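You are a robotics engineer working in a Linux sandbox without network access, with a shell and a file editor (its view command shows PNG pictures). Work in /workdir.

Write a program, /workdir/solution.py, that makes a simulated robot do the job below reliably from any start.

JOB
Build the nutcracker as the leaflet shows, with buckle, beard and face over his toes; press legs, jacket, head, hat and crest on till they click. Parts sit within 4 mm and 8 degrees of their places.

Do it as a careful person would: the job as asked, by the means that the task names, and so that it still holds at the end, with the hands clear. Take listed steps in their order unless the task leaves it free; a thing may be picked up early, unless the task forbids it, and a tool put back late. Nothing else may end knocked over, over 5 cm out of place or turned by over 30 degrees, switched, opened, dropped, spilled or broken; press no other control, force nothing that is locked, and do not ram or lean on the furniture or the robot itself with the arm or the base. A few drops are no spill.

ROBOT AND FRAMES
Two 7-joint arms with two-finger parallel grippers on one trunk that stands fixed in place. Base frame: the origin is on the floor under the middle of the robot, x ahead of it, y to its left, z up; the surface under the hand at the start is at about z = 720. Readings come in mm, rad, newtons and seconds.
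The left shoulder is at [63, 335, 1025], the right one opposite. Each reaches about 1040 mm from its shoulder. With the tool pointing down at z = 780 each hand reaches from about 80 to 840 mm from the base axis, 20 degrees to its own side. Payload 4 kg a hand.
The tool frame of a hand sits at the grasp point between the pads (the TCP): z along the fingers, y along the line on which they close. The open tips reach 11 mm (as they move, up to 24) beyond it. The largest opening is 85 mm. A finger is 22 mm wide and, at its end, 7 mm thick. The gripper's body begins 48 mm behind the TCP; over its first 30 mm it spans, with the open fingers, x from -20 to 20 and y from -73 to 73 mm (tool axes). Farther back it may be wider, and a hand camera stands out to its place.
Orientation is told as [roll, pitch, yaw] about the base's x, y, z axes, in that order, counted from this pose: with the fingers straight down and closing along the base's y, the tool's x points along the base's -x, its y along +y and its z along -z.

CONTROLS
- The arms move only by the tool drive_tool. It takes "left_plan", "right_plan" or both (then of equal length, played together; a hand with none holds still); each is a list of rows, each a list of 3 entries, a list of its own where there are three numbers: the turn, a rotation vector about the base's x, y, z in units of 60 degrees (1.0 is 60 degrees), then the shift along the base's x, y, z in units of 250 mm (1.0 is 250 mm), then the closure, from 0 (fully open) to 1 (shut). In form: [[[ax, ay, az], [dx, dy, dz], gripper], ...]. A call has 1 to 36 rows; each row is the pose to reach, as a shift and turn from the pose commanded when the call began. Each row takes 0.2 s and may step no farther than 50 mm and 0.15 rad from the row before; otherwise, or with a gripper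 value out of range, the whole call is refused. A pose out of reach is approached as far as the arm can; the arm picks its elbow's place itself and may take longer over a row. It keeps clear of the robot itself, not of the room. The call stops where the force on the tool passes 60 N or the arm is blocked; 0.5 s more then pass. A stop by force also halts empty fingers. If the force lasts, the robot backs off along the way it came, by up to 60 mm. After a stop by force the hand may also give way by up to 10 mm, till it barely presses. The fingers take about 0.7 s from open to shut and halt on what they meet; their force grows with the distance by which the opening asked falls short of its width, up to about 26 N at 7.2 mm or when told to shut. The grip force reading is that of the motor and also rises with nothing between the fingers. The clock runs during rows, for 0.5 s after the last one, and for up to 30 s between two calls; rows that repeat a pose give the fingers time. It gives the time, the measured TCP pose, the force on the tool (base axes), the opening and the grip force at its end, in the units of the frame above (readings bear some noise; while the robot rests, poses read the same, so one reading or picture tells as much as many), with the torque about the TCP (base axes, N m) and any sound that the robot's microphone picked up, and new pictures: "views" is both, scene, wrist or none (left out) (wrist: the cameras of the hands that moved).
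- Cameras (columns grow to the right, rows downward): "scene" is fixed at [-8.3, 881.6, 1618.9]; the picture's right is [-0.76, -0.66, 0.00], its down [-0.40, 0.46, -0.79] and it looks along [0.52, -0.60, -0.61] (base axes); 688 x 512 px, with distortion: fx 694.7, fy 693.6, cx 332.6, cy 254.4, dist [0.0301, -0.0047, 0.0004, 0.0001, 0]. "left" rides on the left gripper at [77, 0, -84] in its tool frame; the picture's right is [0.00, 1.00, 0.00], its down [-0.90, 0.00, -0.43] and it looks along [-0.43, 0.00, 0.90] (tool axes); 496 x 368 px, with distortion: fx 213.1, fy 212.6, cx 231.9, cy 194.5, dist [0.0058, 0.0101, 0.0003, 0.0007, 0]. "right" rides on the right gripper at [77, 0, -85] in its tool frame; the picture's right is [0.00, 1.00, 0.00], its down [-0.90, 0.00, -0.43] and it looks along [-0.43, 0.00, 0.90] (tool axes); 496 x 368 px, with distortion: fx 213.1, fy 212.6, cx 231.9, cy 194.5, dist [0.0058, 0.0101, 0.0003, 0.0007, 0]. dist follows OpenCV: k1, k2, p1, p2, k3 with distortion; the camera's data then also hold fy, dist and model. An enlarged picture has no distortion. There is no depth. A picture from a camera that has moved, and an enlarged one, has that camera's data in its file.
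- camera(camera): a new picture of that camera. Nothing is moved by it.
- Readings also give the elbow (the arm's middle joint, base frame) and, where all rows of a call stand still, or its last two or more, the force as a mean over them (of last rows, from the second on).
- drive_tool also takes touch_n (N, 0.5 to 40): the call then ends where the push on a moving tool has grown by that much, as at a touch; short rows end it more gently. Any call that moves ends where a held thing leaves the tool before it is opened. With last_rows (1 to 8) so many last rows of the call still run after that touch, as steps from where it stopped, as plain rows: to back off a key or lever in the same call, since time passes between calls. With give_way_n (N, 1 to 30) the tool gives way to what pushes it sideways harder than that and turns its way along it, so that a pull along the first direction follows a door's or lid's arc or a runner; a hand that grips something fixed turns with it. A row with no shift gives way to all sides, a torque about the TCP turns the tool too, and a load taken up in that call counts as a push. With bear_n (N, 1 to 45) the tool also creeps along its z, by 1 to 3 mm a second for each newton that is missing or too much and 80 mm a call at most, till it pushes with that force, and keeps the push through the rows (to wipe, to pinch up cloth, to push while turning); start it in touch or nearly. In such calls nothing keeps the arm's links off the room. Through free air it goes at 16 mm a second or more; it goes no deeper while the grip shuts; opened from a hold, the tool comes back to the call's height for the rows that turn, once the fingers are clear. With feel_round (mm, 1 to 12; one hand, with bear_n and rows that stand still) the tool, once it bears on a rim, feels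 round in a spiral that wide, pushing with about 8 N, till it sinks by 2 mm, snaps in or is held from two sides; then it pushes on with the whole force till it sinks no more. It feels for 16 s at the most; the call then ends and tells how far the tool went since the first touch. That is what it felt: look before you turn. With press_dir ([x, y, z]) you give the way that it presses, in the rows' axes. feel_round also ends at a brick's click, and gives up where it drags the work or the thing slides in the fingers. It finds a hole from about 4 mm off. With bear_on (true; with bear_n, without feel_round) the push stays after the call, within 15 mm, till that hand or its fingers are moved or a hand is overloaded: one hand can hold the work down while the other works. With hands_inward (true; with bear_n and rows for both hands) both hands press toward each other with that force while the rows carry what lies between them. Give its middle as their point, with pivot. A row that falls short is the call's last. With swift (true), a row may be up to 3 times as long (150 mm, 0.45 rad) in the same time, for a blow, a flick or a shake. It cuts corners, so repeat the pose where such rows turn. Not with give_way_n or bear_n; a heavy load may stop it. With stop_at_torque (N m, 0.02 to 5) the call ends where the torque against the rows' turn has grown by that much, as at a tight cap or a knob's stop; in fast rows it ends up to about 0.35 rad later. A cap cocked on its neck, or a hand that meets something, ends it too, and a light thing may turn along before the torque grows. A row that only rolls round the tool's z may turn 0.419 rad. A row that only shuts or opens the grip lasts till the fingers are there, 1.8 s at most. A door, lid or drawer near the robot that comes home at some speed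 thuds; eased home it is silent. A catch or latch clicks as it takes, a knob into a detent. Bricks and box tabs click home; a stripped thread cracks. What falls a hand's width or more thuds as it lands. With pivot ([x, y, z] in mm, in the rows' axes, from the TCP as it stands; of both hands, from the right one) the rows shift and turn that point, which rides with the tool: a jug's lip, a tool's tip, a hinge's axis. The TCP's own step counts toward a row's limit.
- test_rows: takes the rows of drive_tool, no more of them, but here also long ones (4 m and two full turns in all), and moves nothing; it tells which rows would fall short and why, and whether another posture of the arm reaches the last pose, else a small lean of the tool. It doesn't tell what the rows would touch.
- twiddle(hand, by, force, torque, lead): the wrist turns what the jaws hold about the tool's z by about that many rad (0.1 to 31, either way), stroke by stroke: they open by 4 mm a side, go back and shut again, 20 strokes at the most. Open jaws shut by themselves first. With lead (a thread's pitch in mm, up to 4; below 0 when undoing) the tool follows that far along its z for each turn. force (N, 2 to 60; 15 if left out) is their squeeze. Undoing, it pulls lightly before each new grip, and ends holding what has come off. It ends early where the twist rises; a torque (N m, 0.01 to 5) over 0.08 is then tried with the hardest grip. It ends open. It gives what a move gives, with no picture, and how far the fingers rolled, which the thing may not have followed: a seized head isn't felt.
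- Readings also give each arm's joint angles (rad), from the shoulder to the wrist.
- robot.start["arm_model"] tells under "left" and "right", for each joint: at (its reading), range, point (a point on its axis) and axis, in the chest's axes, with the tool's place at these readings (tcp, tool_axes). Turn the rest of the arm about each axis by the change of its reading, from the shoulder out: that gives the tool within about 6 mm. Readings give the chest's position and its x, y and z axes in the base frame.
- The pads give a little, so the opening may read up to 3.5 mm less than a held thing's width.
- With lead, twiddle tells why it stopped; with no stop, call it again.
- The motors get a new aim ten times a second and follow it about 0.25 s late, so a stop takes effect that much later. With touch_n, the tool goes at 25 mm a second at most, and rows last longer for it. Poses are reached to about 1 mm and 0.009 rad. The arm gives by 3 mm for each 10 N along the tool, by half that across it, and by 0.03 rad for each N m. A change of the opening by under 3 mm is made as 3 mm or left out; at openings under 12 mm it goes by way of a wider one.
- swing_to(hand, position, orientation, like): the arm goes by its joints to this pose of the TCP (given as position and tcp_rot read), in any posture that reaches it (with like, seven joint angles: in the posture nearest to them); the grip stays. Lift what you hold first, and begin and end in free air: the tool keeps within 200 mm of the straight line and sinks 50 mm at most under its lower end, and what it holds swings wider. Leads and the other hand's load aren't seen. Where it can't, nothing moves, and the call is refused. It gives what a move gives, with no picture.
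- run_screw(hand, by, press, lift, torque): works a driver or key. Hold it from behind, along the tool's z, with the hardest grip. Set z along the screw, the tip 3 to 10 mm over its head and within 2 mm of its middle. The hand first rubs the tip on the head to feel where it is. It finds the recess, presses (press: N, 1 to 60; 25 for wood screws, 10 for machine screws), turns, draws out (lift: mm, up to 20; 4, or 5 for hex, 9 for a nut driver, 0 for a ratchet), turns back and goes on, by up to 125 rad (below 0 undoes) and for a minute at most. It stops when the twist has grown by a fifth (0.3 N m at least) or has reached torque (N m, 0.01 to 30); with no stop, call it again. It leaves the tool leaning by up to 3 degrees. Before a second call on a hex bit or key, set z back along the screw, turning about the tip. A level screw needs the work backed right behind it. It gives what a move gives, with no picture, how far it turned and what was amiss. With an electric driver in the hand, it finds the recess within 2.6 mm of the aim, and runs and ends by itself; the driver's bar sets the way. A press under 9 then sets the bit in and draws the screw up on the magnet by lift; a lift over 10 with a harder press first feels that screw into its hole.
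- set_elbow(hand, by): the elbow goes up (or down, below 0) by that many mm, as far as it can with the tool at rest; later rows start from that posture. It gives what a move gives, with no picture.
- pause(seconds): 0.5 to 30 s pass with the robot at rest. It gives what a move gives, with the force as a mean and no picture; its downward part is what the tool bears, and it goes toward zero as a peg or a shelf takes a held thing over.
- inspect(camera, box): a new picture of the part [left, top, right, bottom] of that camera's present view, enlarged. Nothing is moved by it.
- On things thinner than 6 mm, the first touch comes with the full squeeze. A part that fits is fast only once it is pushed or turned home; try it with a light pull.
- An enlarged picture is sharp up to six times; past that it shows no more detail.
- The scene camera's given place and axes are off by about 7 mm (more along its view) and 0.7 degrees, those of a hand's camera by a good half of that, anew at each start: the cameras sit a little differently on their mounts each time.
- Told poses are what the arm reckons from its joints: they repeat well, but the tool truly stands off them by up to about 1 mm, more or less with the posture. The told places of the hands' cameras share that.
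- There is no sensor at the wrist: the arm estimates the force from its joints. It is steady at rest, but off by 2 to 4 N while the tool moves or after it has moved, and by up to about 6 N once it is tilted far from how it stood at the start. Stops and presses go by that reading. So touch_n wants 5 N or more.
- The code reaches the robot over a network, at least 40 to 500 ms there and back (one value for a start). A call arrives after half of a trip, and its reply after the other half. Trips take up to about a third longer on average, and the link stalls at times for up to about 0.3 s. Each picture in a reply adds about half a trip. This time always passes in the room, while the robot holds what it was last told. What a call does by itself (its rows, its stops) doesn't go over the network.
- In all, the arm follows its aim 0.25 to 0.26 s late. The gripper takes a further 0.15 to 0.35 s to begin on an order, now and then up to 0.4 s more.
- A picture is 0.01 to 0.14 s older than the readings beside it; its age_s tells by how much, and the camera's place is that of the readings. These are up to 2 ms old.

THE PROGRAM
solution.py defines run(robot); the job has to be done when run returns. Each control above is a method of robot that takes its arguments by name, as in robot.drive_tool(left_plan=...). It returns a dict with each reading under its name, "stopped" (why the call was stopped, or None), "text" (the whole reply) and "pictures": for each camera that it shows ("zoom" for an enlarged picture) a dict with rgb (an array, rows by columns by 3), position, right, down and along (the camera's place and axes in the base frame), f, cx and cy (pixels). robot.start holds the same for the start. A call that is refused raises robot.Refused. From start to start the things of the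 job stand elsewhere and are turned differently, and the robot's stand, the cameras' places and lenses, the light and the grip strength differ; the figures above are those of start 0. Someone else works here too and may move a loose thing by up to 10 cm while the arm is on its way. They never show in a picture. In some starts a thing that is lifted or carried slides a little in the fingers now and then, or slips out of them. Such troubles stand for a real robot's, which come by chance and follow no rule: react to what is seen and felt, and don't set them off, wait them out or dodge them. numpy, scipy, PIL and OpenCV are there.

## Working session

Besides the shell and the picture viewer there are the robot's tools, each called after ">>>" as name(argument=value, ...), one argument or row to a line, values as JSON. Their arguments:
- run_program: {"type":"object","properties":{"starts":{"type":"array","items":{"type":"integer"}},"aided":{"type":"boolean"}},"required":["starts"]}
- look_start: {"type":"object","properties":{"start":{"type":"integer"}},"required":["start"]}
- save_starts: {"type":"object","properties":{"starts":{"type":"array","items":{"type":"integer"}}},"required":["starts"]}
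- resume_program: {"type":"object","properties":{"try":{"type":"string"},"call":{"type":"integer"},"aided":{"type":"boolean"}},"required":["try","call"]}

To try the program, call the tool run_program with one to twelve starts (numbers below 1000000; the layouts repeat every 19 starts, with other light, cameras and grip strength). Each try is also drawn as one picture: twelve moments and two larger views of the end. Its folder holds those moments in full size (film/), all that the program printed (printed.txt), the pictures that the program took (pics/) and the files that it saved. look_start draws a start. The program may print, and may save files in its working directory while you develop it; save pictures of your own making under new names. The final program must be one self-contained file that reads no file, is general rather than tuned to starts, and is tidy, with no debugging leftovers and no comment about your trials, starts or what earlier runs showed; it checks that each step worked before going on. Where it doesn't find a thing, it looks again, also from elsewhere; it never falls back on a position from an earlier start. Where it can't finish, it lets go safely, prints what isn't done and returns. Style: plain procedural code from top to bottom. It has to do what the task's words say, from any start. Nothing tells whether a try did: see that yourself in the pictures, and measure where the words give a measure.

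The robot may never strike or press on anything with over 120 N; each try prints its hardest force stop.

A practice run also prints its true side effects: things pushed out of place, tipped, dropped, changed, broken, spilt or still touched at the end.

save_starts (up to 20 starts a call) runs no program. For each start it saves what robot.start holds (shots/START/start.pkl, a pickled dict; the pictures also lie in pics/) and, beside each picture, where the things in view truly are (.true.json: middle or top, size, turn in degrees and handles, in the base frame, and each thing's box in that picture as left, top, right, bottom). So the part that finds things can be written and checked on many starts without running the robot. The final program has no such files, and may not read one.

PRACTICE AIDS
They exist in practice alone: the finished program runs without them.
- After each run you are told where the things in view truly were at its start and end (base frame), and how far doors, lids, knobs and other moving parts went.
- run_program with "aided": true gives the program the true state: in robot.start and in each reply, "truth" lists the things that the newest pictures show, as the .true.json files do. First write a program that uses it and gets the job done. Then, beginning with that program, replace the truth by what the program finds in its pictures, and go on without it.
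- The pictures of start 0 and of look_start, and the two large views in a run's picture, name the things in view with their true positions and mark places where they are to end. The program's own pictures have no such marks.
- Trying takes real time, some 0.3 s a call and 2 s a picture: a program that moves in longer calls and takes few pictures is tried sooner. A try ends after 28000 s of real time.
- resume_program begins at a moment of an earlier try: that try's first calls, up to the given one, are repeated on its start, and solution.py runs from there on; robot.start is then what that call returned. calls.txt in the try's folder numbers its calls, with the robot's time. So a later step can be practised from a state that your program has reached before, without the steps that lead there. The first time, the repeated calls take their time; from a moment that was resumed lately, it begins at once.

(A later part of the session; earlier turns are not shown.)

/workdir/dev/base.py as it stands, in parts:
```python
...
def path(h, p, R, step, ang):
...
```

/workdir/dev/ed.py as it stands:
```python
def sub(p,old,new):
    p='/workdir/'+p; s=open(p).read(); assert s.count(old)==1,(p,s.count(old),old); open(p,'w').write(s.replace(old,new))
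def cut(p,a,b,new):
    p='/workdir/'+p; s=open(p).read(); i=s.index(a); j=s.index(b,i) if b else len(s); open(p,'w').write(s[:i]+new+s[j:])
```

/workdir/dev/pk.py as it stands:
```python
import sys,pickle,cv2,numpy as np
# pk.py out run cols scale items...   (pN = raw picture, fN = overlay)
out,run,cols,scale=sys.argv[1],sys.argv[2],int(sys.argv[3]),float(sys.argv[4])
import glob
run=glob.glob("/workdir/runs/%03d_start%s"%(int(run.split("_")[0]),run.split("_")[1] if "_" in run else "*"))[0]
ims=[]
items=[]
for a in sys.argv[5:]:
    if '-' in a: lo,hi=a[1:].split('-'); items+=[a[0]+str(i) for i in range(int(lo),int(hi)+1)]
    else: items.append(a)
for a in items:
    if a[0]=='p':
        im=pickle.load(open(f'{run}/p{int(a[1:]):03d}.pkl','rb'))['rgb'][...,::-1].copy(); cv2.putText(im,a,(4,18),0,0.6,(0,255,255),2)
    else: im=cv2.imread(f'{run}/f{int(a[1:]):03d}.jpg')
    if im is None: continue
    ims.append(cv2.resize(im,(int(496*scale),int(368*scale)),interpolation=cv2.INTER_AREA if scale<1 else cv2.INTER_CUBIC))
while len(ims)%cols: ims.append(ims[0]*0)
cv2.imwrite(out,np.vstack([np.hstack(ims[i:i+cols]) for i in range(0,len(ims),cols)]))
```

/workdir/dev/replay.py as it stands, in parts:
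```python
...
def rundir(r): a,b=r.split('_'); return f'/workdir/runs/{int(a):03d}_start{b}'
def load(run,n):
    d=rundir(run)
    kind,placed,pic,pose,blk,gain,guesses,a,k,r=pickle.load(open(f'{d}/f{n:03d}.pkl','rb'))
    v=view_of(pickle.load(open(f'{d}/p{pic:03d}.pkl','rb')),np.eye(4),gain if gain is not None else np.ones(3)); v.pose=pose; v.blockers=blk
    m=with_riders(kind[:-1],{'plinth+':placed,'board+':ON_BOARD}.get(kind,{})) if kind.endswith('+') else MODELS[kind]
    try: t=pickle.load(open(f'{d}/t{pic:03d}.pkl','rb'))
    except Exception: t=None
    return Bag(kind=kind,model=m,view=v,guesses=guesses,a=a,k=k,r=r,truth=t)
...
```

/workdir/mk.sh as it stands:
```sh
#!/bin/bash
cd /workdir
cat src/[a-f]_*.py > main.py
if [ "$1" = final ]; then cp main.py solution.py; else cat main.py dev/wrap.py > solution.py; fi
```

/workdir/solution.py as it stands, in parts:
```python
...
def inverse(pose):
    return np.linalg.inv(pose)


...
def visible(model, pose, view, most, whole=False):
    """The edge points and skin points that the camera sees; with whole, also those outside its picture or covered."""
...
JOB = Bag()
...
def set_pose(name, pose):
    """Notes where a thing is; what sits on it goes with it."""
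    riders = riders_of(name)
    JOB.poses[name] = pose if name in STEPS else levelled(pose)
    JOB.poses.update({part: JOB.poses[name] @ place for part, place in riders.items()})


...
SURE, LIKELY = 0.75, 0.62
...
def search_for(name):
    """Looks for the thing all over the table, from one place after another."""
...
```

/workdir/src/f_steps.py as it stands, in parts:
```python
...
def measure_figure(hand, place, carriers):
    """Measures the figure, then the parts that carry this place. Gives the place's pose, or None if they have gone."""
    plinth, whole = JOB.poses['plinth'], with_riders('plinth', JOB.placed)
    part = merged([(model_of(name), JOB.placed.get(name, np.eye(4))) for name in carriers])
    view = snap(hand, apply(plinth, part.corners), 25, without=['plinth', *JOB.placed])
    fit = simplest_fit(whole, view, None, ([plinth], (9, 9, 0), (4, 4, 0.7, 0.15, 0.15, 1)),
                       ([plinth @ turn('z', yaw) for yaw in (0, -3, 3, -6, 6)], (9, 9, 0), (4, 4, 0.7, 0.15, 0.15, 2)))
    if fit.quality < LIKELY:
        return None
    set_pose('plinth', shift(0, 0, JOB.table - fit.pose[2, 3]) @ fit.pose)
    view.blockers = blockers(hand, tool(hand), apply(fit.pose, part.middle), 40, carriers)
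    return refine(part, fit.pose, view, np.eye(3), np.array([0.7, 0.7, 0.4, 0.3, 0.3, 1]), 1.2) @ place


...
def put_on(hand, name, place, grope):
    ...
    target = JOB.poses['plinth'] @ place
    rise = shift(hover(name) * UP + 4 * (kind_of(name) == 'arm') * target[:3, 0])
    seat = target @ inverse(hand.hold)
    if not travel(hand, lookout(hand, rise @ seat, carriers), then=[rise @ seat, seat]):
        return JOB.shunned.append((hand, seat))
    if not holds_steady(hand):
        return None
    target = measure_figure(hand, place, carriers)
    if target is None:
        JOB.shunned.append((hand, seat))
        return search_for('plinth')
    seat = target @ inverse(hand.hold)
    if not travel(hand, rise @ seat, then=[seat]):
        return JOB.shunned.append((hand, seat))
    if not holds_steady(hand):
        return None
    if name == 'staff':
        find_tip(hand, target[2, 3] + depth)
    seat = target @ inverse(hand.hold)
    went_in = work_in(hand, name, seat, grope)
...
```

```bash
cd /workdir; sed -n '/> fit_part belt/,/> fit_part jacket/p' runs/063_start498/log.txt | grep -v ' \. drive\|travel\|test:' | cut -c1-170 | grep "figure\|plinth\|put_on"; n=$(sed -n '/> fit_part belt/,/> fit_part jacket/p' runs/063_start498/log.txt | grep "locate.* figure" | awk '{print $6}' | tr '\n' ' '); echo $n; python3 dev/pk.py /tmp/o.png 63_498 4 0.9 $n; grep -h "locate.* figure" runs/0[4-6]*/log.txt | grep -o ' q[01]\.[0-9]*' | sort | uniq -c | awk '{printf "%s:%s ", $2,$1}'; grep -c "search_for plinth" runs/0[4-6]*/log.txt | grep -v ":0"
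```

```text
[159 t226 c62]  > put_on left belt False
[164 t235 c63]    = locate f60 p58 plinth+ q0.88 e0.86 c0.92 n1 [679.7 127.9 720. ][-0.  -0.  82.4] ERR [0.7 0.9 0.5] yaw 0 tilt 0/0
[164 t235 c63]   = measure_figure [679.7 127.9 839.5][-0.2  0.1 82.3]
[173 t248 c64]  < put_on on

q0.03:1 q0.21:1 q0.23:1 q0.25:1 q0.29:1 q0.30:1 q0.31:6 q0.33:3 q0.34:4 q0.35:1 q0.36:1 q0.37:2 q0.38:1 q0.39:3 q0.40:2 q0.41:1 q0.42:3 q0.43:5 q0.44:4 q0.45:4 q0.46:6 q0.47:2 q0.48:5 q0.49:3 q0.50:10 q0.51:7 q0.52:7 q0.53:8 q0.54:9 q0.55:8 q0.56:16 q0.57:19 q0.58:10 q0.59:15 q0.60:13 q0.61:14 q0.62:14 q0.63:10 q0.64:11 q0.65:12 q0.66:10 q0.67:14 q0.68:9 q0.69:10 q0.70:7 q0.71:12 q0.72:11 q0.73:10 q0.74:6 q0.75:5 q0.76:3 q0.77:5 q0.78:2 q0.79:2 q0.82:1 q0.83:8 q0.84:2 q0.85:2 q0.86:2 q0.88:2 q0.89:1 q0.90:1 q0.91:1 q0.92:5 q0.93:2 q0.94:6 q0.95:4 q0.96:12 q0.97:9 q0.98:15 q0.99:30 q1.00:29 runs/044_start310/log.txt:6
runs/044_start314/log.txt:1
runs/048_start403/log.txt:3
runs/048_start411/log.txt:3
runs/054_start430/log.txt:3
runs/054_start431/log.txt:1
runs/056_start450/log.txt:2
runs/058_start453/log.txt:2
runs/058_start456/log.txt:1
runs/059_start468/log.txt:3
runs/059_start472/log.txt:1
runs/061_start449/log.txt:3
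runs/061_start453/log.txt:4
runs/063_start465/log.txt:1
runs/063_start498/log.txt:4
runs/063_start504/log.txt:1Traceback (most recent call last):
  File "/workdir/dev/pk.py", line 18, in <module>
    cv2.imwrite(out,np.vstack([np.hstack(ims[i:i+cols]) for i in range(0,len(ims),cols)]))
                    ~~~~~~~~~^^^^^^^^^^^^^^^^^^^^^^^^^^^^^^^^^^^^^^^^^^^^^^^^^^^^^^^^^^^^
    return _nx.concatenate(arrs, 0, dtype=dtype, casting=casting)
           ~~~~~~~~~~~~~~~^^^^^^^^^^^^^^^^^^^^^^^^^^^^^^^^^^^^^^^
ValueError: need at least one array to concatenate
```

View /tmp/o.png

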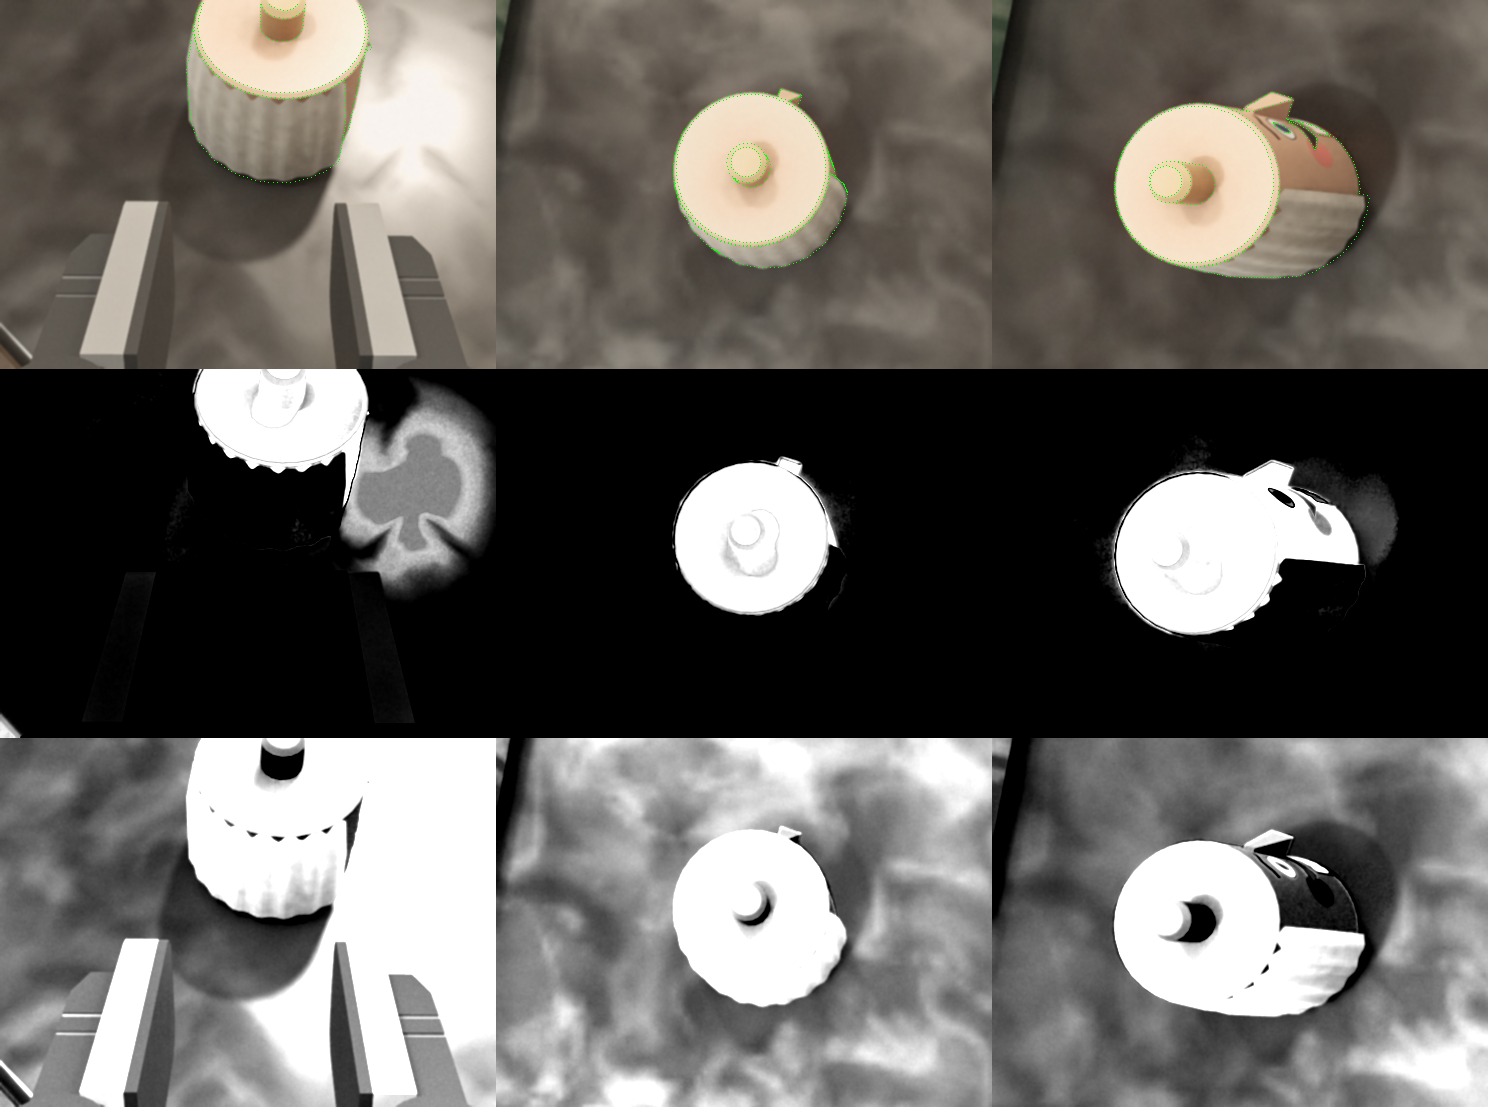

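```bash
cd /workdir; sed -n '/> fit_part jacket/,/> fit_part arm 1/p' runs/063_start498/log.txt | grep -v ' \. drive\|travel\|test:' | cut -c1-150 | grep "figure\|plinth\|put_on\|plan"; for r in 044_start310 048_start403 048_start411 054_start430 056_start450 058_start453 059_start468 061_start449 061_start453; do echo $r; grep -B3 "search_for plinth" runs/$r/log.txt | grep "locate" | cut -c1-90 | tail -3; done; n=$(grep -B2 "search_for plinth" runs/063_start498/log.txt | grep "locate.* plinth" | sed 's/.*locate \(f[0-9]*\).*/\1/' | tr '\n' ' '); echo $n; python3 dev/pk.py /tmp/o.png 63_498 3 1.2 $n
```

```text
[174 t248 c71]  = plan jacket left w65.6 lean0 tilt 6 at [ 612.4 -120.8  761.2] goal 0 end [679.7 127.9 851.3][ 0.   0.  82.4]
[182 t267 c73]  = plan jacket left w65.6 lean0 tilt 90 at [680.4 141.1 911.6] goal 0 end [679.7 127.9 851.3][ 0.   0.  82.4]
[182 t267 c73]  > put_on left jacket False
[186 t274 c75]    = locate f70 p65 plinth+ q0.00 e0.00 c0.00 n1 [679.7 127.9 720.3][ 0.   0.  82.4] ERR [0.7 0.9 0.8] yaw 0 tilt 0/0
[186 t274 c75]    = locate f71 p65 plinth+ q0.00 e0.00 c0.00 n5 [679.7 127.9 720.3][ 0.   0.  82.4] ERR [0.7 0.9 0.8] yaw 0 tilt 0/0
[186 t274 c75]   = measure_figure False
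[186 t274 c75]   > search_for plinth
[191 t284 c75]    > find plinth
[192 t284 c77]     = locate f72 p67 plinth+ q0.82 e0.75 c0.93 n73 [680.3 128.8 720.5][-0.  -0.1 81.9] ERR [1.3 1.8 1. ] yaw -0 tilt 0/0
[192 t284 c77]  = plan jacket left w65.6 lean0 tilt 90 at [681.2 141.3 912.4] goal 0 end [680.3 128.8 851.5][ 0.   0.  81.9]
[192 t284 c77]  > put_on left jacket False
[197 t296 c78]  = plan jacket left w65.6 lean0 tilt 88 at [686.4 144.2 919.2] goal 0 end [680.3 128.8 851.5][ 0.   0.  81.9]
[197 t296 c78]  > put_on left jacket False
[200 t300 c80]  = plan jacket left w65.6 lean0 tilt 89 at [685.8 142.  916.4] goal 0 end [680.3 128.8 851.5][ 0.   0.  81.9]
[200 t300 c80]  > put_on left jacket False
[204 t303 c82]    = locate f82 p71 plinth+ q0.00 e0.00 c0.00 n1 [680.3 128.8 720.5][ 0.   0.  81.9] ERR [1.3 1.8 1. ] yaw -0 tilt 0/0
[204 t303 c82]    = locate f83 p71 plinth+ q0.00 e0.00 c0.00 n5 [680.3 128.8 720.5][ 0.   0.  81.9] ERR [1.3 1.8 1. ] yaw -0 tilt 0/0
[204 t303 c82]   = measure_figure False
[204 t303 c82]   > search_for plinth
[209 t312 c82]    > find plinth
[210 t312 c83]     = locate f84 p73 plinth+ q0.82 e0.75 c0.93 n73 [680.2 128.4 720.5][-0.  -0.1 81.8] ERR [1.2 1.4 1. ] yaw -0 tilt 0/0
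[210 t312 c84]  = plan jacket left w65.6 lean0 tilt 89 at [685.6 141.5 916.4] goal 0 end [680.2 128.4 851.5][ 0.   0.  81.8]
[210 t312 c84]  > put_on left jacket False
[216 t322 c85]    = locate f88 p75 plinth+ q0.00 e0.00 c0.00 n1 [680.2 128.4 720.5][ 0.   0.  81.8] ERR [1.2 1.4 1. ] yaw -0 tilt 0/0
[216 t322 c85]    = locate f89 p75 plinth+ q0.00 e0.00 c0.00 n5 [680.2 128.4 720.5][ 0.   0.  81.8] ERR [1.2 1.4 1. ] yaw -0 tilt 0/0
[216 t322 c85]   = measure_figure False
[216 t322 c85]   > search_for plinth
[221 t332 c86]    > find plinth
[222 t332 c87]     = locate f90 p77 plinth+ q0.82 e0.75 c0.93 n73 [680.3 128.6 720.4][-0.1 -0.1 81.8] ERR [1.3 1.5 0.9] yaw -0 tilt 0/0
[222 t332 c89]  = plan jacket left w65.6 lean0 tilt 4 at [570.9 -58.8 762.8] goal None end [632.1 -40.  745.2]zyz[-165.    87.  -175.6]
[233 t354 c91]  = plan jacket left w67.3 lean0 tilt 37 at [575.3 -53.3 753.7] goal 0 end [680.3 128.6 851.4][ 0.   0.  81.8]
[245 t375 c92]  = plan jacket left w67.1 lean0 tilt 12 at [579.1 -52.  755.5] goal 0 end [680.3 128.6 851.4][ 0.   0.  81.8]
[248 t376 c94]  = plan jacket left w67.1 lean0 tilt 11 at [584.  -62.6 749.9] goal 0 end [680.3 128.6 851.4][ 0.   0.  81.8]
[256 t389 c97]  = plan jacket left w67.2 lean0 tilt 75 at [680.2 129.9 906. ] goal 0 end [680.3 128.6 851.4][ 0.   0.  81.8]
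[256 t389 c97]  > put_on left jacket False
[260 t396 c98]    = locate f108 p86 plinth+ q0.89 e0.87 c0.93 n1 [679.1 129.3 720. ][ 0.  -0.  82.1] ERR [0.1 2.3 0.5] yaw 0 tilt 0/0
[260 t396 c98]   = measure_figure [679.1 129.2 850.9][ 0.2  0.  82.4]
[271 t413 c100]  < put_on on
044_start310
[194 t293 c53]    = locate f55 p58 plinth+ q0.49 e0.77 c0.00 n5 [641.3 124.3 720. ][  0.  
[206 t310 c55]    = locate f58 p62 plinth+ q0.00 e0.43 c0.00 n5 [644.4 117.  720.1][  0.  
[218 t327 c57]    = locate f61 p66 plinth+ q0.40 e0.75 c0.00 n5 [641.5 124.5 720.1][  0.  
048_start403
[173 t287 c70]    = locate f67 p58 plinth+ q0.00 e0.00 c0.00 n5 [679.1 127.1 720.1][ 0.   
[185 t307 c72]    = locate f70 p62 plinth+ q0.00 e0.00 c0.00 n5 [679.9 126.8 720.3][ 0.   
[197 t328 c75]    = locate f73 p66 plinth+ q0.00 e0.00 c0.00 n5 [680.1 126.8 720.3][ 0.   
048_start411
[197 t302 c62]    = locate f60 p59 plinth+ q0.00 e0.00 c0.00 n5 [665.5  26.3 720.6][  0.  
[212 t325 c66]    = locate f66 p64 plinth+ q0.00 e0.00 c0.00 n5 [666.1  26.6 721. ][  0.  
[224 t345 c68]    = locate f69 p68 plinth+ q0.00 e0.00 c0.00 n5 [665.9  26.4 721. ][  0.  
054_start430
[203 t300 c67]    = locate f64 p63 plinth+ q0.00 e0.00 c0.00 n5 [662.4  24.5 720.4][  0.  
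[215 t319 c69]    = locate f67 p67 plinth+ q0.00 e0.00 c0.00 n1 [662.4  24.5 720.5][  0.  
[215 t319 c69]    = locate f68 p67 plinth+ q0.00 e0.00 c0.00 n5 [662.4  24.5 720.5][  0.  
056_start450
[379 t575 c122]    = locate f131 p108 plinth+ q0.36 e0.19 c0.96 n5 [653.4  75.9 720.8][ 0.
[391 t601 c126]    = locate f136 p112 plinth+ q0.56 e0.45 c0.78 n1 [655.5  73.8 720.5][ 0.
[391 t601 c127]    = locate f137 p112 plinth+ q0.56 e0.45 c0.78 n5 [655.5  73.8 720.5][ 0.
058_start453
[82 t135 c43]    = locate f35 p34 plinth+ q0.61 e0.82 c0.35 n5 [636.4 218.2 719.6][ -0.1  
[94 t159 c45]    = locate f38 p38 plinth+ q0.56 e0.79 c0.34 n1 [636.5 218.1 719.6][  0.   
[94 t159 c45]    = locate f39 p38 plinth+ q0.56 e0.79 c0.34 n5 [636.5 218.1 719.6][  0.   
059_start468
[200 t310 c67]    = locate f67 p64 plinth+ q0.00 e0.00 c0.00 n5 [663.8  26.1 720. ][  0.  
[212 t335 c69]    = locate f70 p68 plinth+ q0.00 e0.00 c0.00 n1 [663.6  26.1 720. ][  0.  
[212 t335 c69]    = locate f71 p68 plinth+ q0.00 e0.00 c0.00 n5 [663.6  26.1 720. ][  0.  
061_start449
[201 t304 c72]    = locate f69 p64 plinth+ q0.00 e0.00 c0.00 n5 [665.4  25.7 720.1][  0.  
[213 t329 c74]    = locate f72 p68 plinth+ q0.00 e0.00 c0.00 n1 [665.3  25.8 720.1][  0.  
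[213 t329 c74]    = locate f73 p68 plinth+ q0.00 e0.00 c0.00 n5 [665.3  25.8 720.1][  0.  
061_start453
[106 t185 c51]    = locate f47 p42 plinth+ q0.61 e0.82 c0.35 n5 [636.5 218.4 720.1][  0.  
[121 t215 c54]    = locate f55 p47 plinth+ q0.58 e0.79 c0.37 n1 [636.4 218.1 719.8][ -0.  
[121 t215 c55]    = locate f56 p47 plinth+ q0.58 e0.79 c0.37 n5 [636.4 218.1 719.8][ -0.  
f71 f83 f89
```

View /tmp/o.png

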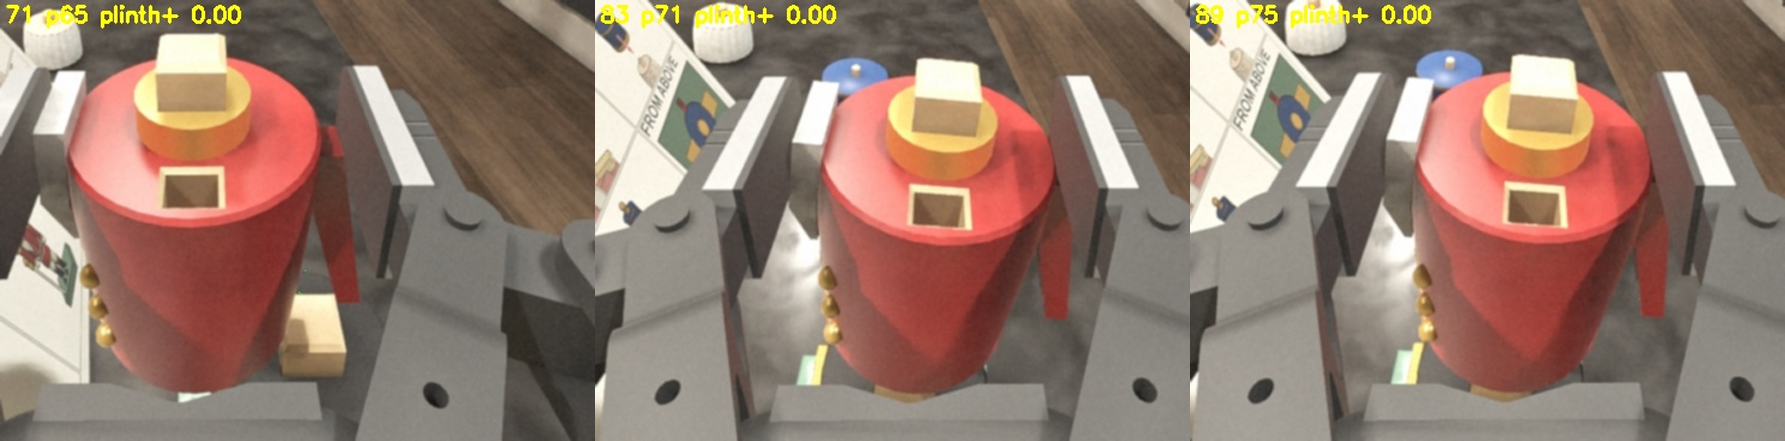

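```bash
cd /workdir; python3 - <<'E'
import sys; sys.path.insert(0,'dev')
from ed import sub, cut
sub('src/f_steps.py','''    """Measures the figure, then the parts that carry this place. Gives the place's pose, or None if they have gone."""
''','''    """Measures the figure, then the parts that carry this place. Gives the place's pose, or None if they aren't seen.

    Then the figure is searched for, unless the load hides it all, which only another grip can help.
    """
''')
sub('src/f_steps.py','''    if fit.quality < LIKELY:
        return None
    set_pose('plinth',''','''    if fit.quality < LIKELY:
        blind = len(visible(whole, plinth, view, 1500).skin) < 12
        JOB.shunned += [(hand, plinth @ place @ inverse(hand.hold))] * (3 if blind else 1)
        return None if blind else search_for('plinth')
    set_pose('plinth',''')
sub('src/f_steps.py','''    if target is None:
        JOB.shunned.append((hand, seat))
        return search_for('plinth')
''','''    if target is None:
        return None
''')
E
./mk.sh final; cat > /tmp/q2.py <<'E'
import sys,re; sys.path.insert(0,'/workdir/dev')
from replay import *
for r in '044_310 044_314 048_403 048_411 054_430 054_431 056_450 058_453 058_456 059_468 059_472 061_449 061_453 063_498'.split():
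    L=open(rundir(r)+'/log.txt').read().split('\n'); out=[]
    for i,l in enumerate(L):
        if '= measure_figure' in l:
            m=re.search(r'locate f(\d+) .* q([\d.]+)',L[i-1])
            if 'False' in l and m:
                F=load(r,int(m[1])); out.append(f'X{len(visible(F.model,F.guesses[0],F.view,1500).skin)}')
            else: out.append('ok')
        if '> set_down' in l: out.append('regrasp')
    print(r,' '.join(out))
E
python3 /tmp/q2.py; python3 -m pyflakes solution.py 2>/dev/null | head; diff dev/final_v2.py solution.py; awk 'length>122' solution.py | wc -l
```

```text
044_310 ok X10 X8 X9 X5 X9 X3 regrasp ok ok ok ok ok regrasp ok ok ok ok ok ok ok ok
044_314 ok ok X7 ok ok ok ok regrasp regrasp regrasp regrasp ok
048_403 ok ok ok ok X0 X0 X0 regrasp ok ok ok regrasp ok regrasp ok regrasp regrasp ok regrasp regrasp ok ok ok ok regrasp ok
048_411 ok ok ok ok ok X0 X0 X0 regrasp regrasp ok ok ok ok ok regrasp ok ok
054_430 ok ok ok ok ok X0 X0 X0 regrasp ok ok ok ok ok regrasp ok ok
054_431 ok ok ok ok regrasp ok ok ok ok ok ok ok ok X185
056_450 ok ok ok regrasp ok ok regrasp ok ok ok ok ok X22 X19 ok ok
058_453 X583 X687 ok ok ok ok regrasp ok
058_456 ok ok ok ok regrasp ok ok ok X185
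059_468 ok ok ok ok ok X0 X0 X0 regrasp ok ok ok ok ok regrasp ok ok
059_472 ok ok ok ok regrasp ok ok ok ok ok X16 ok ok
061_449 ok ok ok ok ok X0 X0 X0 regrasp ok ok ok ok ok regrasp ok ok
061_453 X586 X686 X715 X698 ok ok ok ok regrasp regrasp ok ok ok ok ok ok ok
063_498 ok ok ok ok X5 X0 X0 regrasp ok ok ok ok ok regrasp ok ok
273a274,282
> def colours_in(rgb, gain):
>     """The likeness with the camera's colour cast taken off. Brightly lit skin is so pale that it would lose its
>     colour with the cast, so it also counts as the camera saw it."""
>     like, skin, light = likeness(rgb / gain), COLOURS.index('skin'), rgb / gain / 255
>     pale = np.maximum(likeness(rgb)[..., skin] * ramp(light.max(2), 0.7, 0.85), 0.6 * ramp(light.min(2), 0.8, 0.9))
>     like[..., skin] = np.maximum(like[..., skin], pale)
>     return like
> 
> 
280c289
<                like=likeness(rgb / gain), blockers=[])
---
>                like=colours_in(rgb, gain), blockers=[])
1158c1167
<     view.like = likeness(view.rgb / hand.gain)
---
>     view.like = colours_in(view.rgb, hand.gain)
1833c1842,1845
<     """Measures the figure, then the parts that carry this place. Gives the place's pose, or None if they have gone."""
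---
>     """Measures the figure, then the parts that carry this place. Gives the place's pose, or None if they aren't seen.
> 
>     Then the figure is searched for, unless the load hides it all, which only another grip can help.
>     """
1840c1852,1854
<         return None
---
>         blind = len(visible(whole, plinth, view, 1500).skin) < 12
>         JOB.shunned += [(hand, plinth @ place @ inverse(hand.hold))] * (3 if blind else 1)
>         return None if blind else search_for('plinth')
1907,1908c1921
<         JOB.shunned.append((hand, seat))
<         return search_for('plinth')
---
>         return None
2079,2080c2092,2094
< def look_over():
<     """The parts that a last look doesn't find in their places; the crest stands for all that is under it."""
---
> def out_of_place(names):
>     """Those of these parts that neither hand's camera finds in their places."""
>     JOB.shunned = []
2082c2096
<     return [name for name in ('crest', 'arm 1', 'arm 2')
---
>     return [name for name in names
2083a2098,2105
> 
> 
> def look_over():
>     """The parts that a last look doesn't find in their places; the crest stands for all that is under it."""
>     amiss = out_of_place(['crest', 'arm 1', 'arm 2'])
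>     if amiss:
>         search_for('plinth')       # it may have slid with all that is on it
>     return out_of_place(amiss)
0
```

```bash
cd /workdir; cp solution.py dev/final_v3.py; ls dev/hook.py 2>&1; for r in 054_start431 058_start456; do grep -v ' \. drive\|travel\|test:' runs/$r/log.txt | tail -12 | cut -c1-170; echo; done
```

```text
ls: cannot access 'dev/hook.py': No such file or directory
[459 t787 c161]     = locate f176 p139 plinth+ q0.32 e0.30 c0.36 n73 [600.8 -36.4 720.3][-0.  -0.1 -9.8] ERR [ -54.3 -112.4    0.8] yaw -51 tilt 0/0
[459 t787 c161]    < find False
[462 t792 c161]    > find plinth
[463 t792 c163]     = locate f177 p141 plinth+ q0.65 e0.63 c0.66 n73 [655.5  78.9 720.2][ 0.1  0.  40.6] ERR [0.6 2.8 0.7] yaw -0 tilt 0/0
[463 t792 c163]    < find False
Stopped: the plinth is nowhere to be seen. Not done: crest, staff.
[463 t792 c163] > put_aside left
[463 t792 c163]   > park right
[518 t985 c180] < put_aside False
There is no safe place to leave the crest.
[518 t985 c180] > park left
[520 t991 c180] > park right

[269 t540 c100]    < find False
[272 t546 c100]    > find plinth
[272 t546 c100]    < find False
[275 t551 c100]    > find plinth
[276 t551 c102]     = locate f101 p89 plinth+ q0.53 e0.52 c0.55 n73 [642.9 132.6 719.9][ -0.3   0.2 151.4] ERR [ 0.9 -0.4  0.4] yaw 0 tilt 0/0
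[277 t551 c104]     = locate f102 p90 plinth+ q0.41 e0.36 c0.52 n73 [642.4 129.1 719.9][ -0.3   0.2 154.5] ERR [ 0.3 -4.   0.4] yaw 3 tilt 0/0
[277 t551 c104]    < find False
Stopped: the plinth is nowhere to be seen. Not done: arm 1, arm 2, head, hat, crest, staff.
[277 t551 c104] > put_aside left
[282 t573 c104] < put_aside True
[282 t573 c104] > park left
[284 t576 c104] > park right
```

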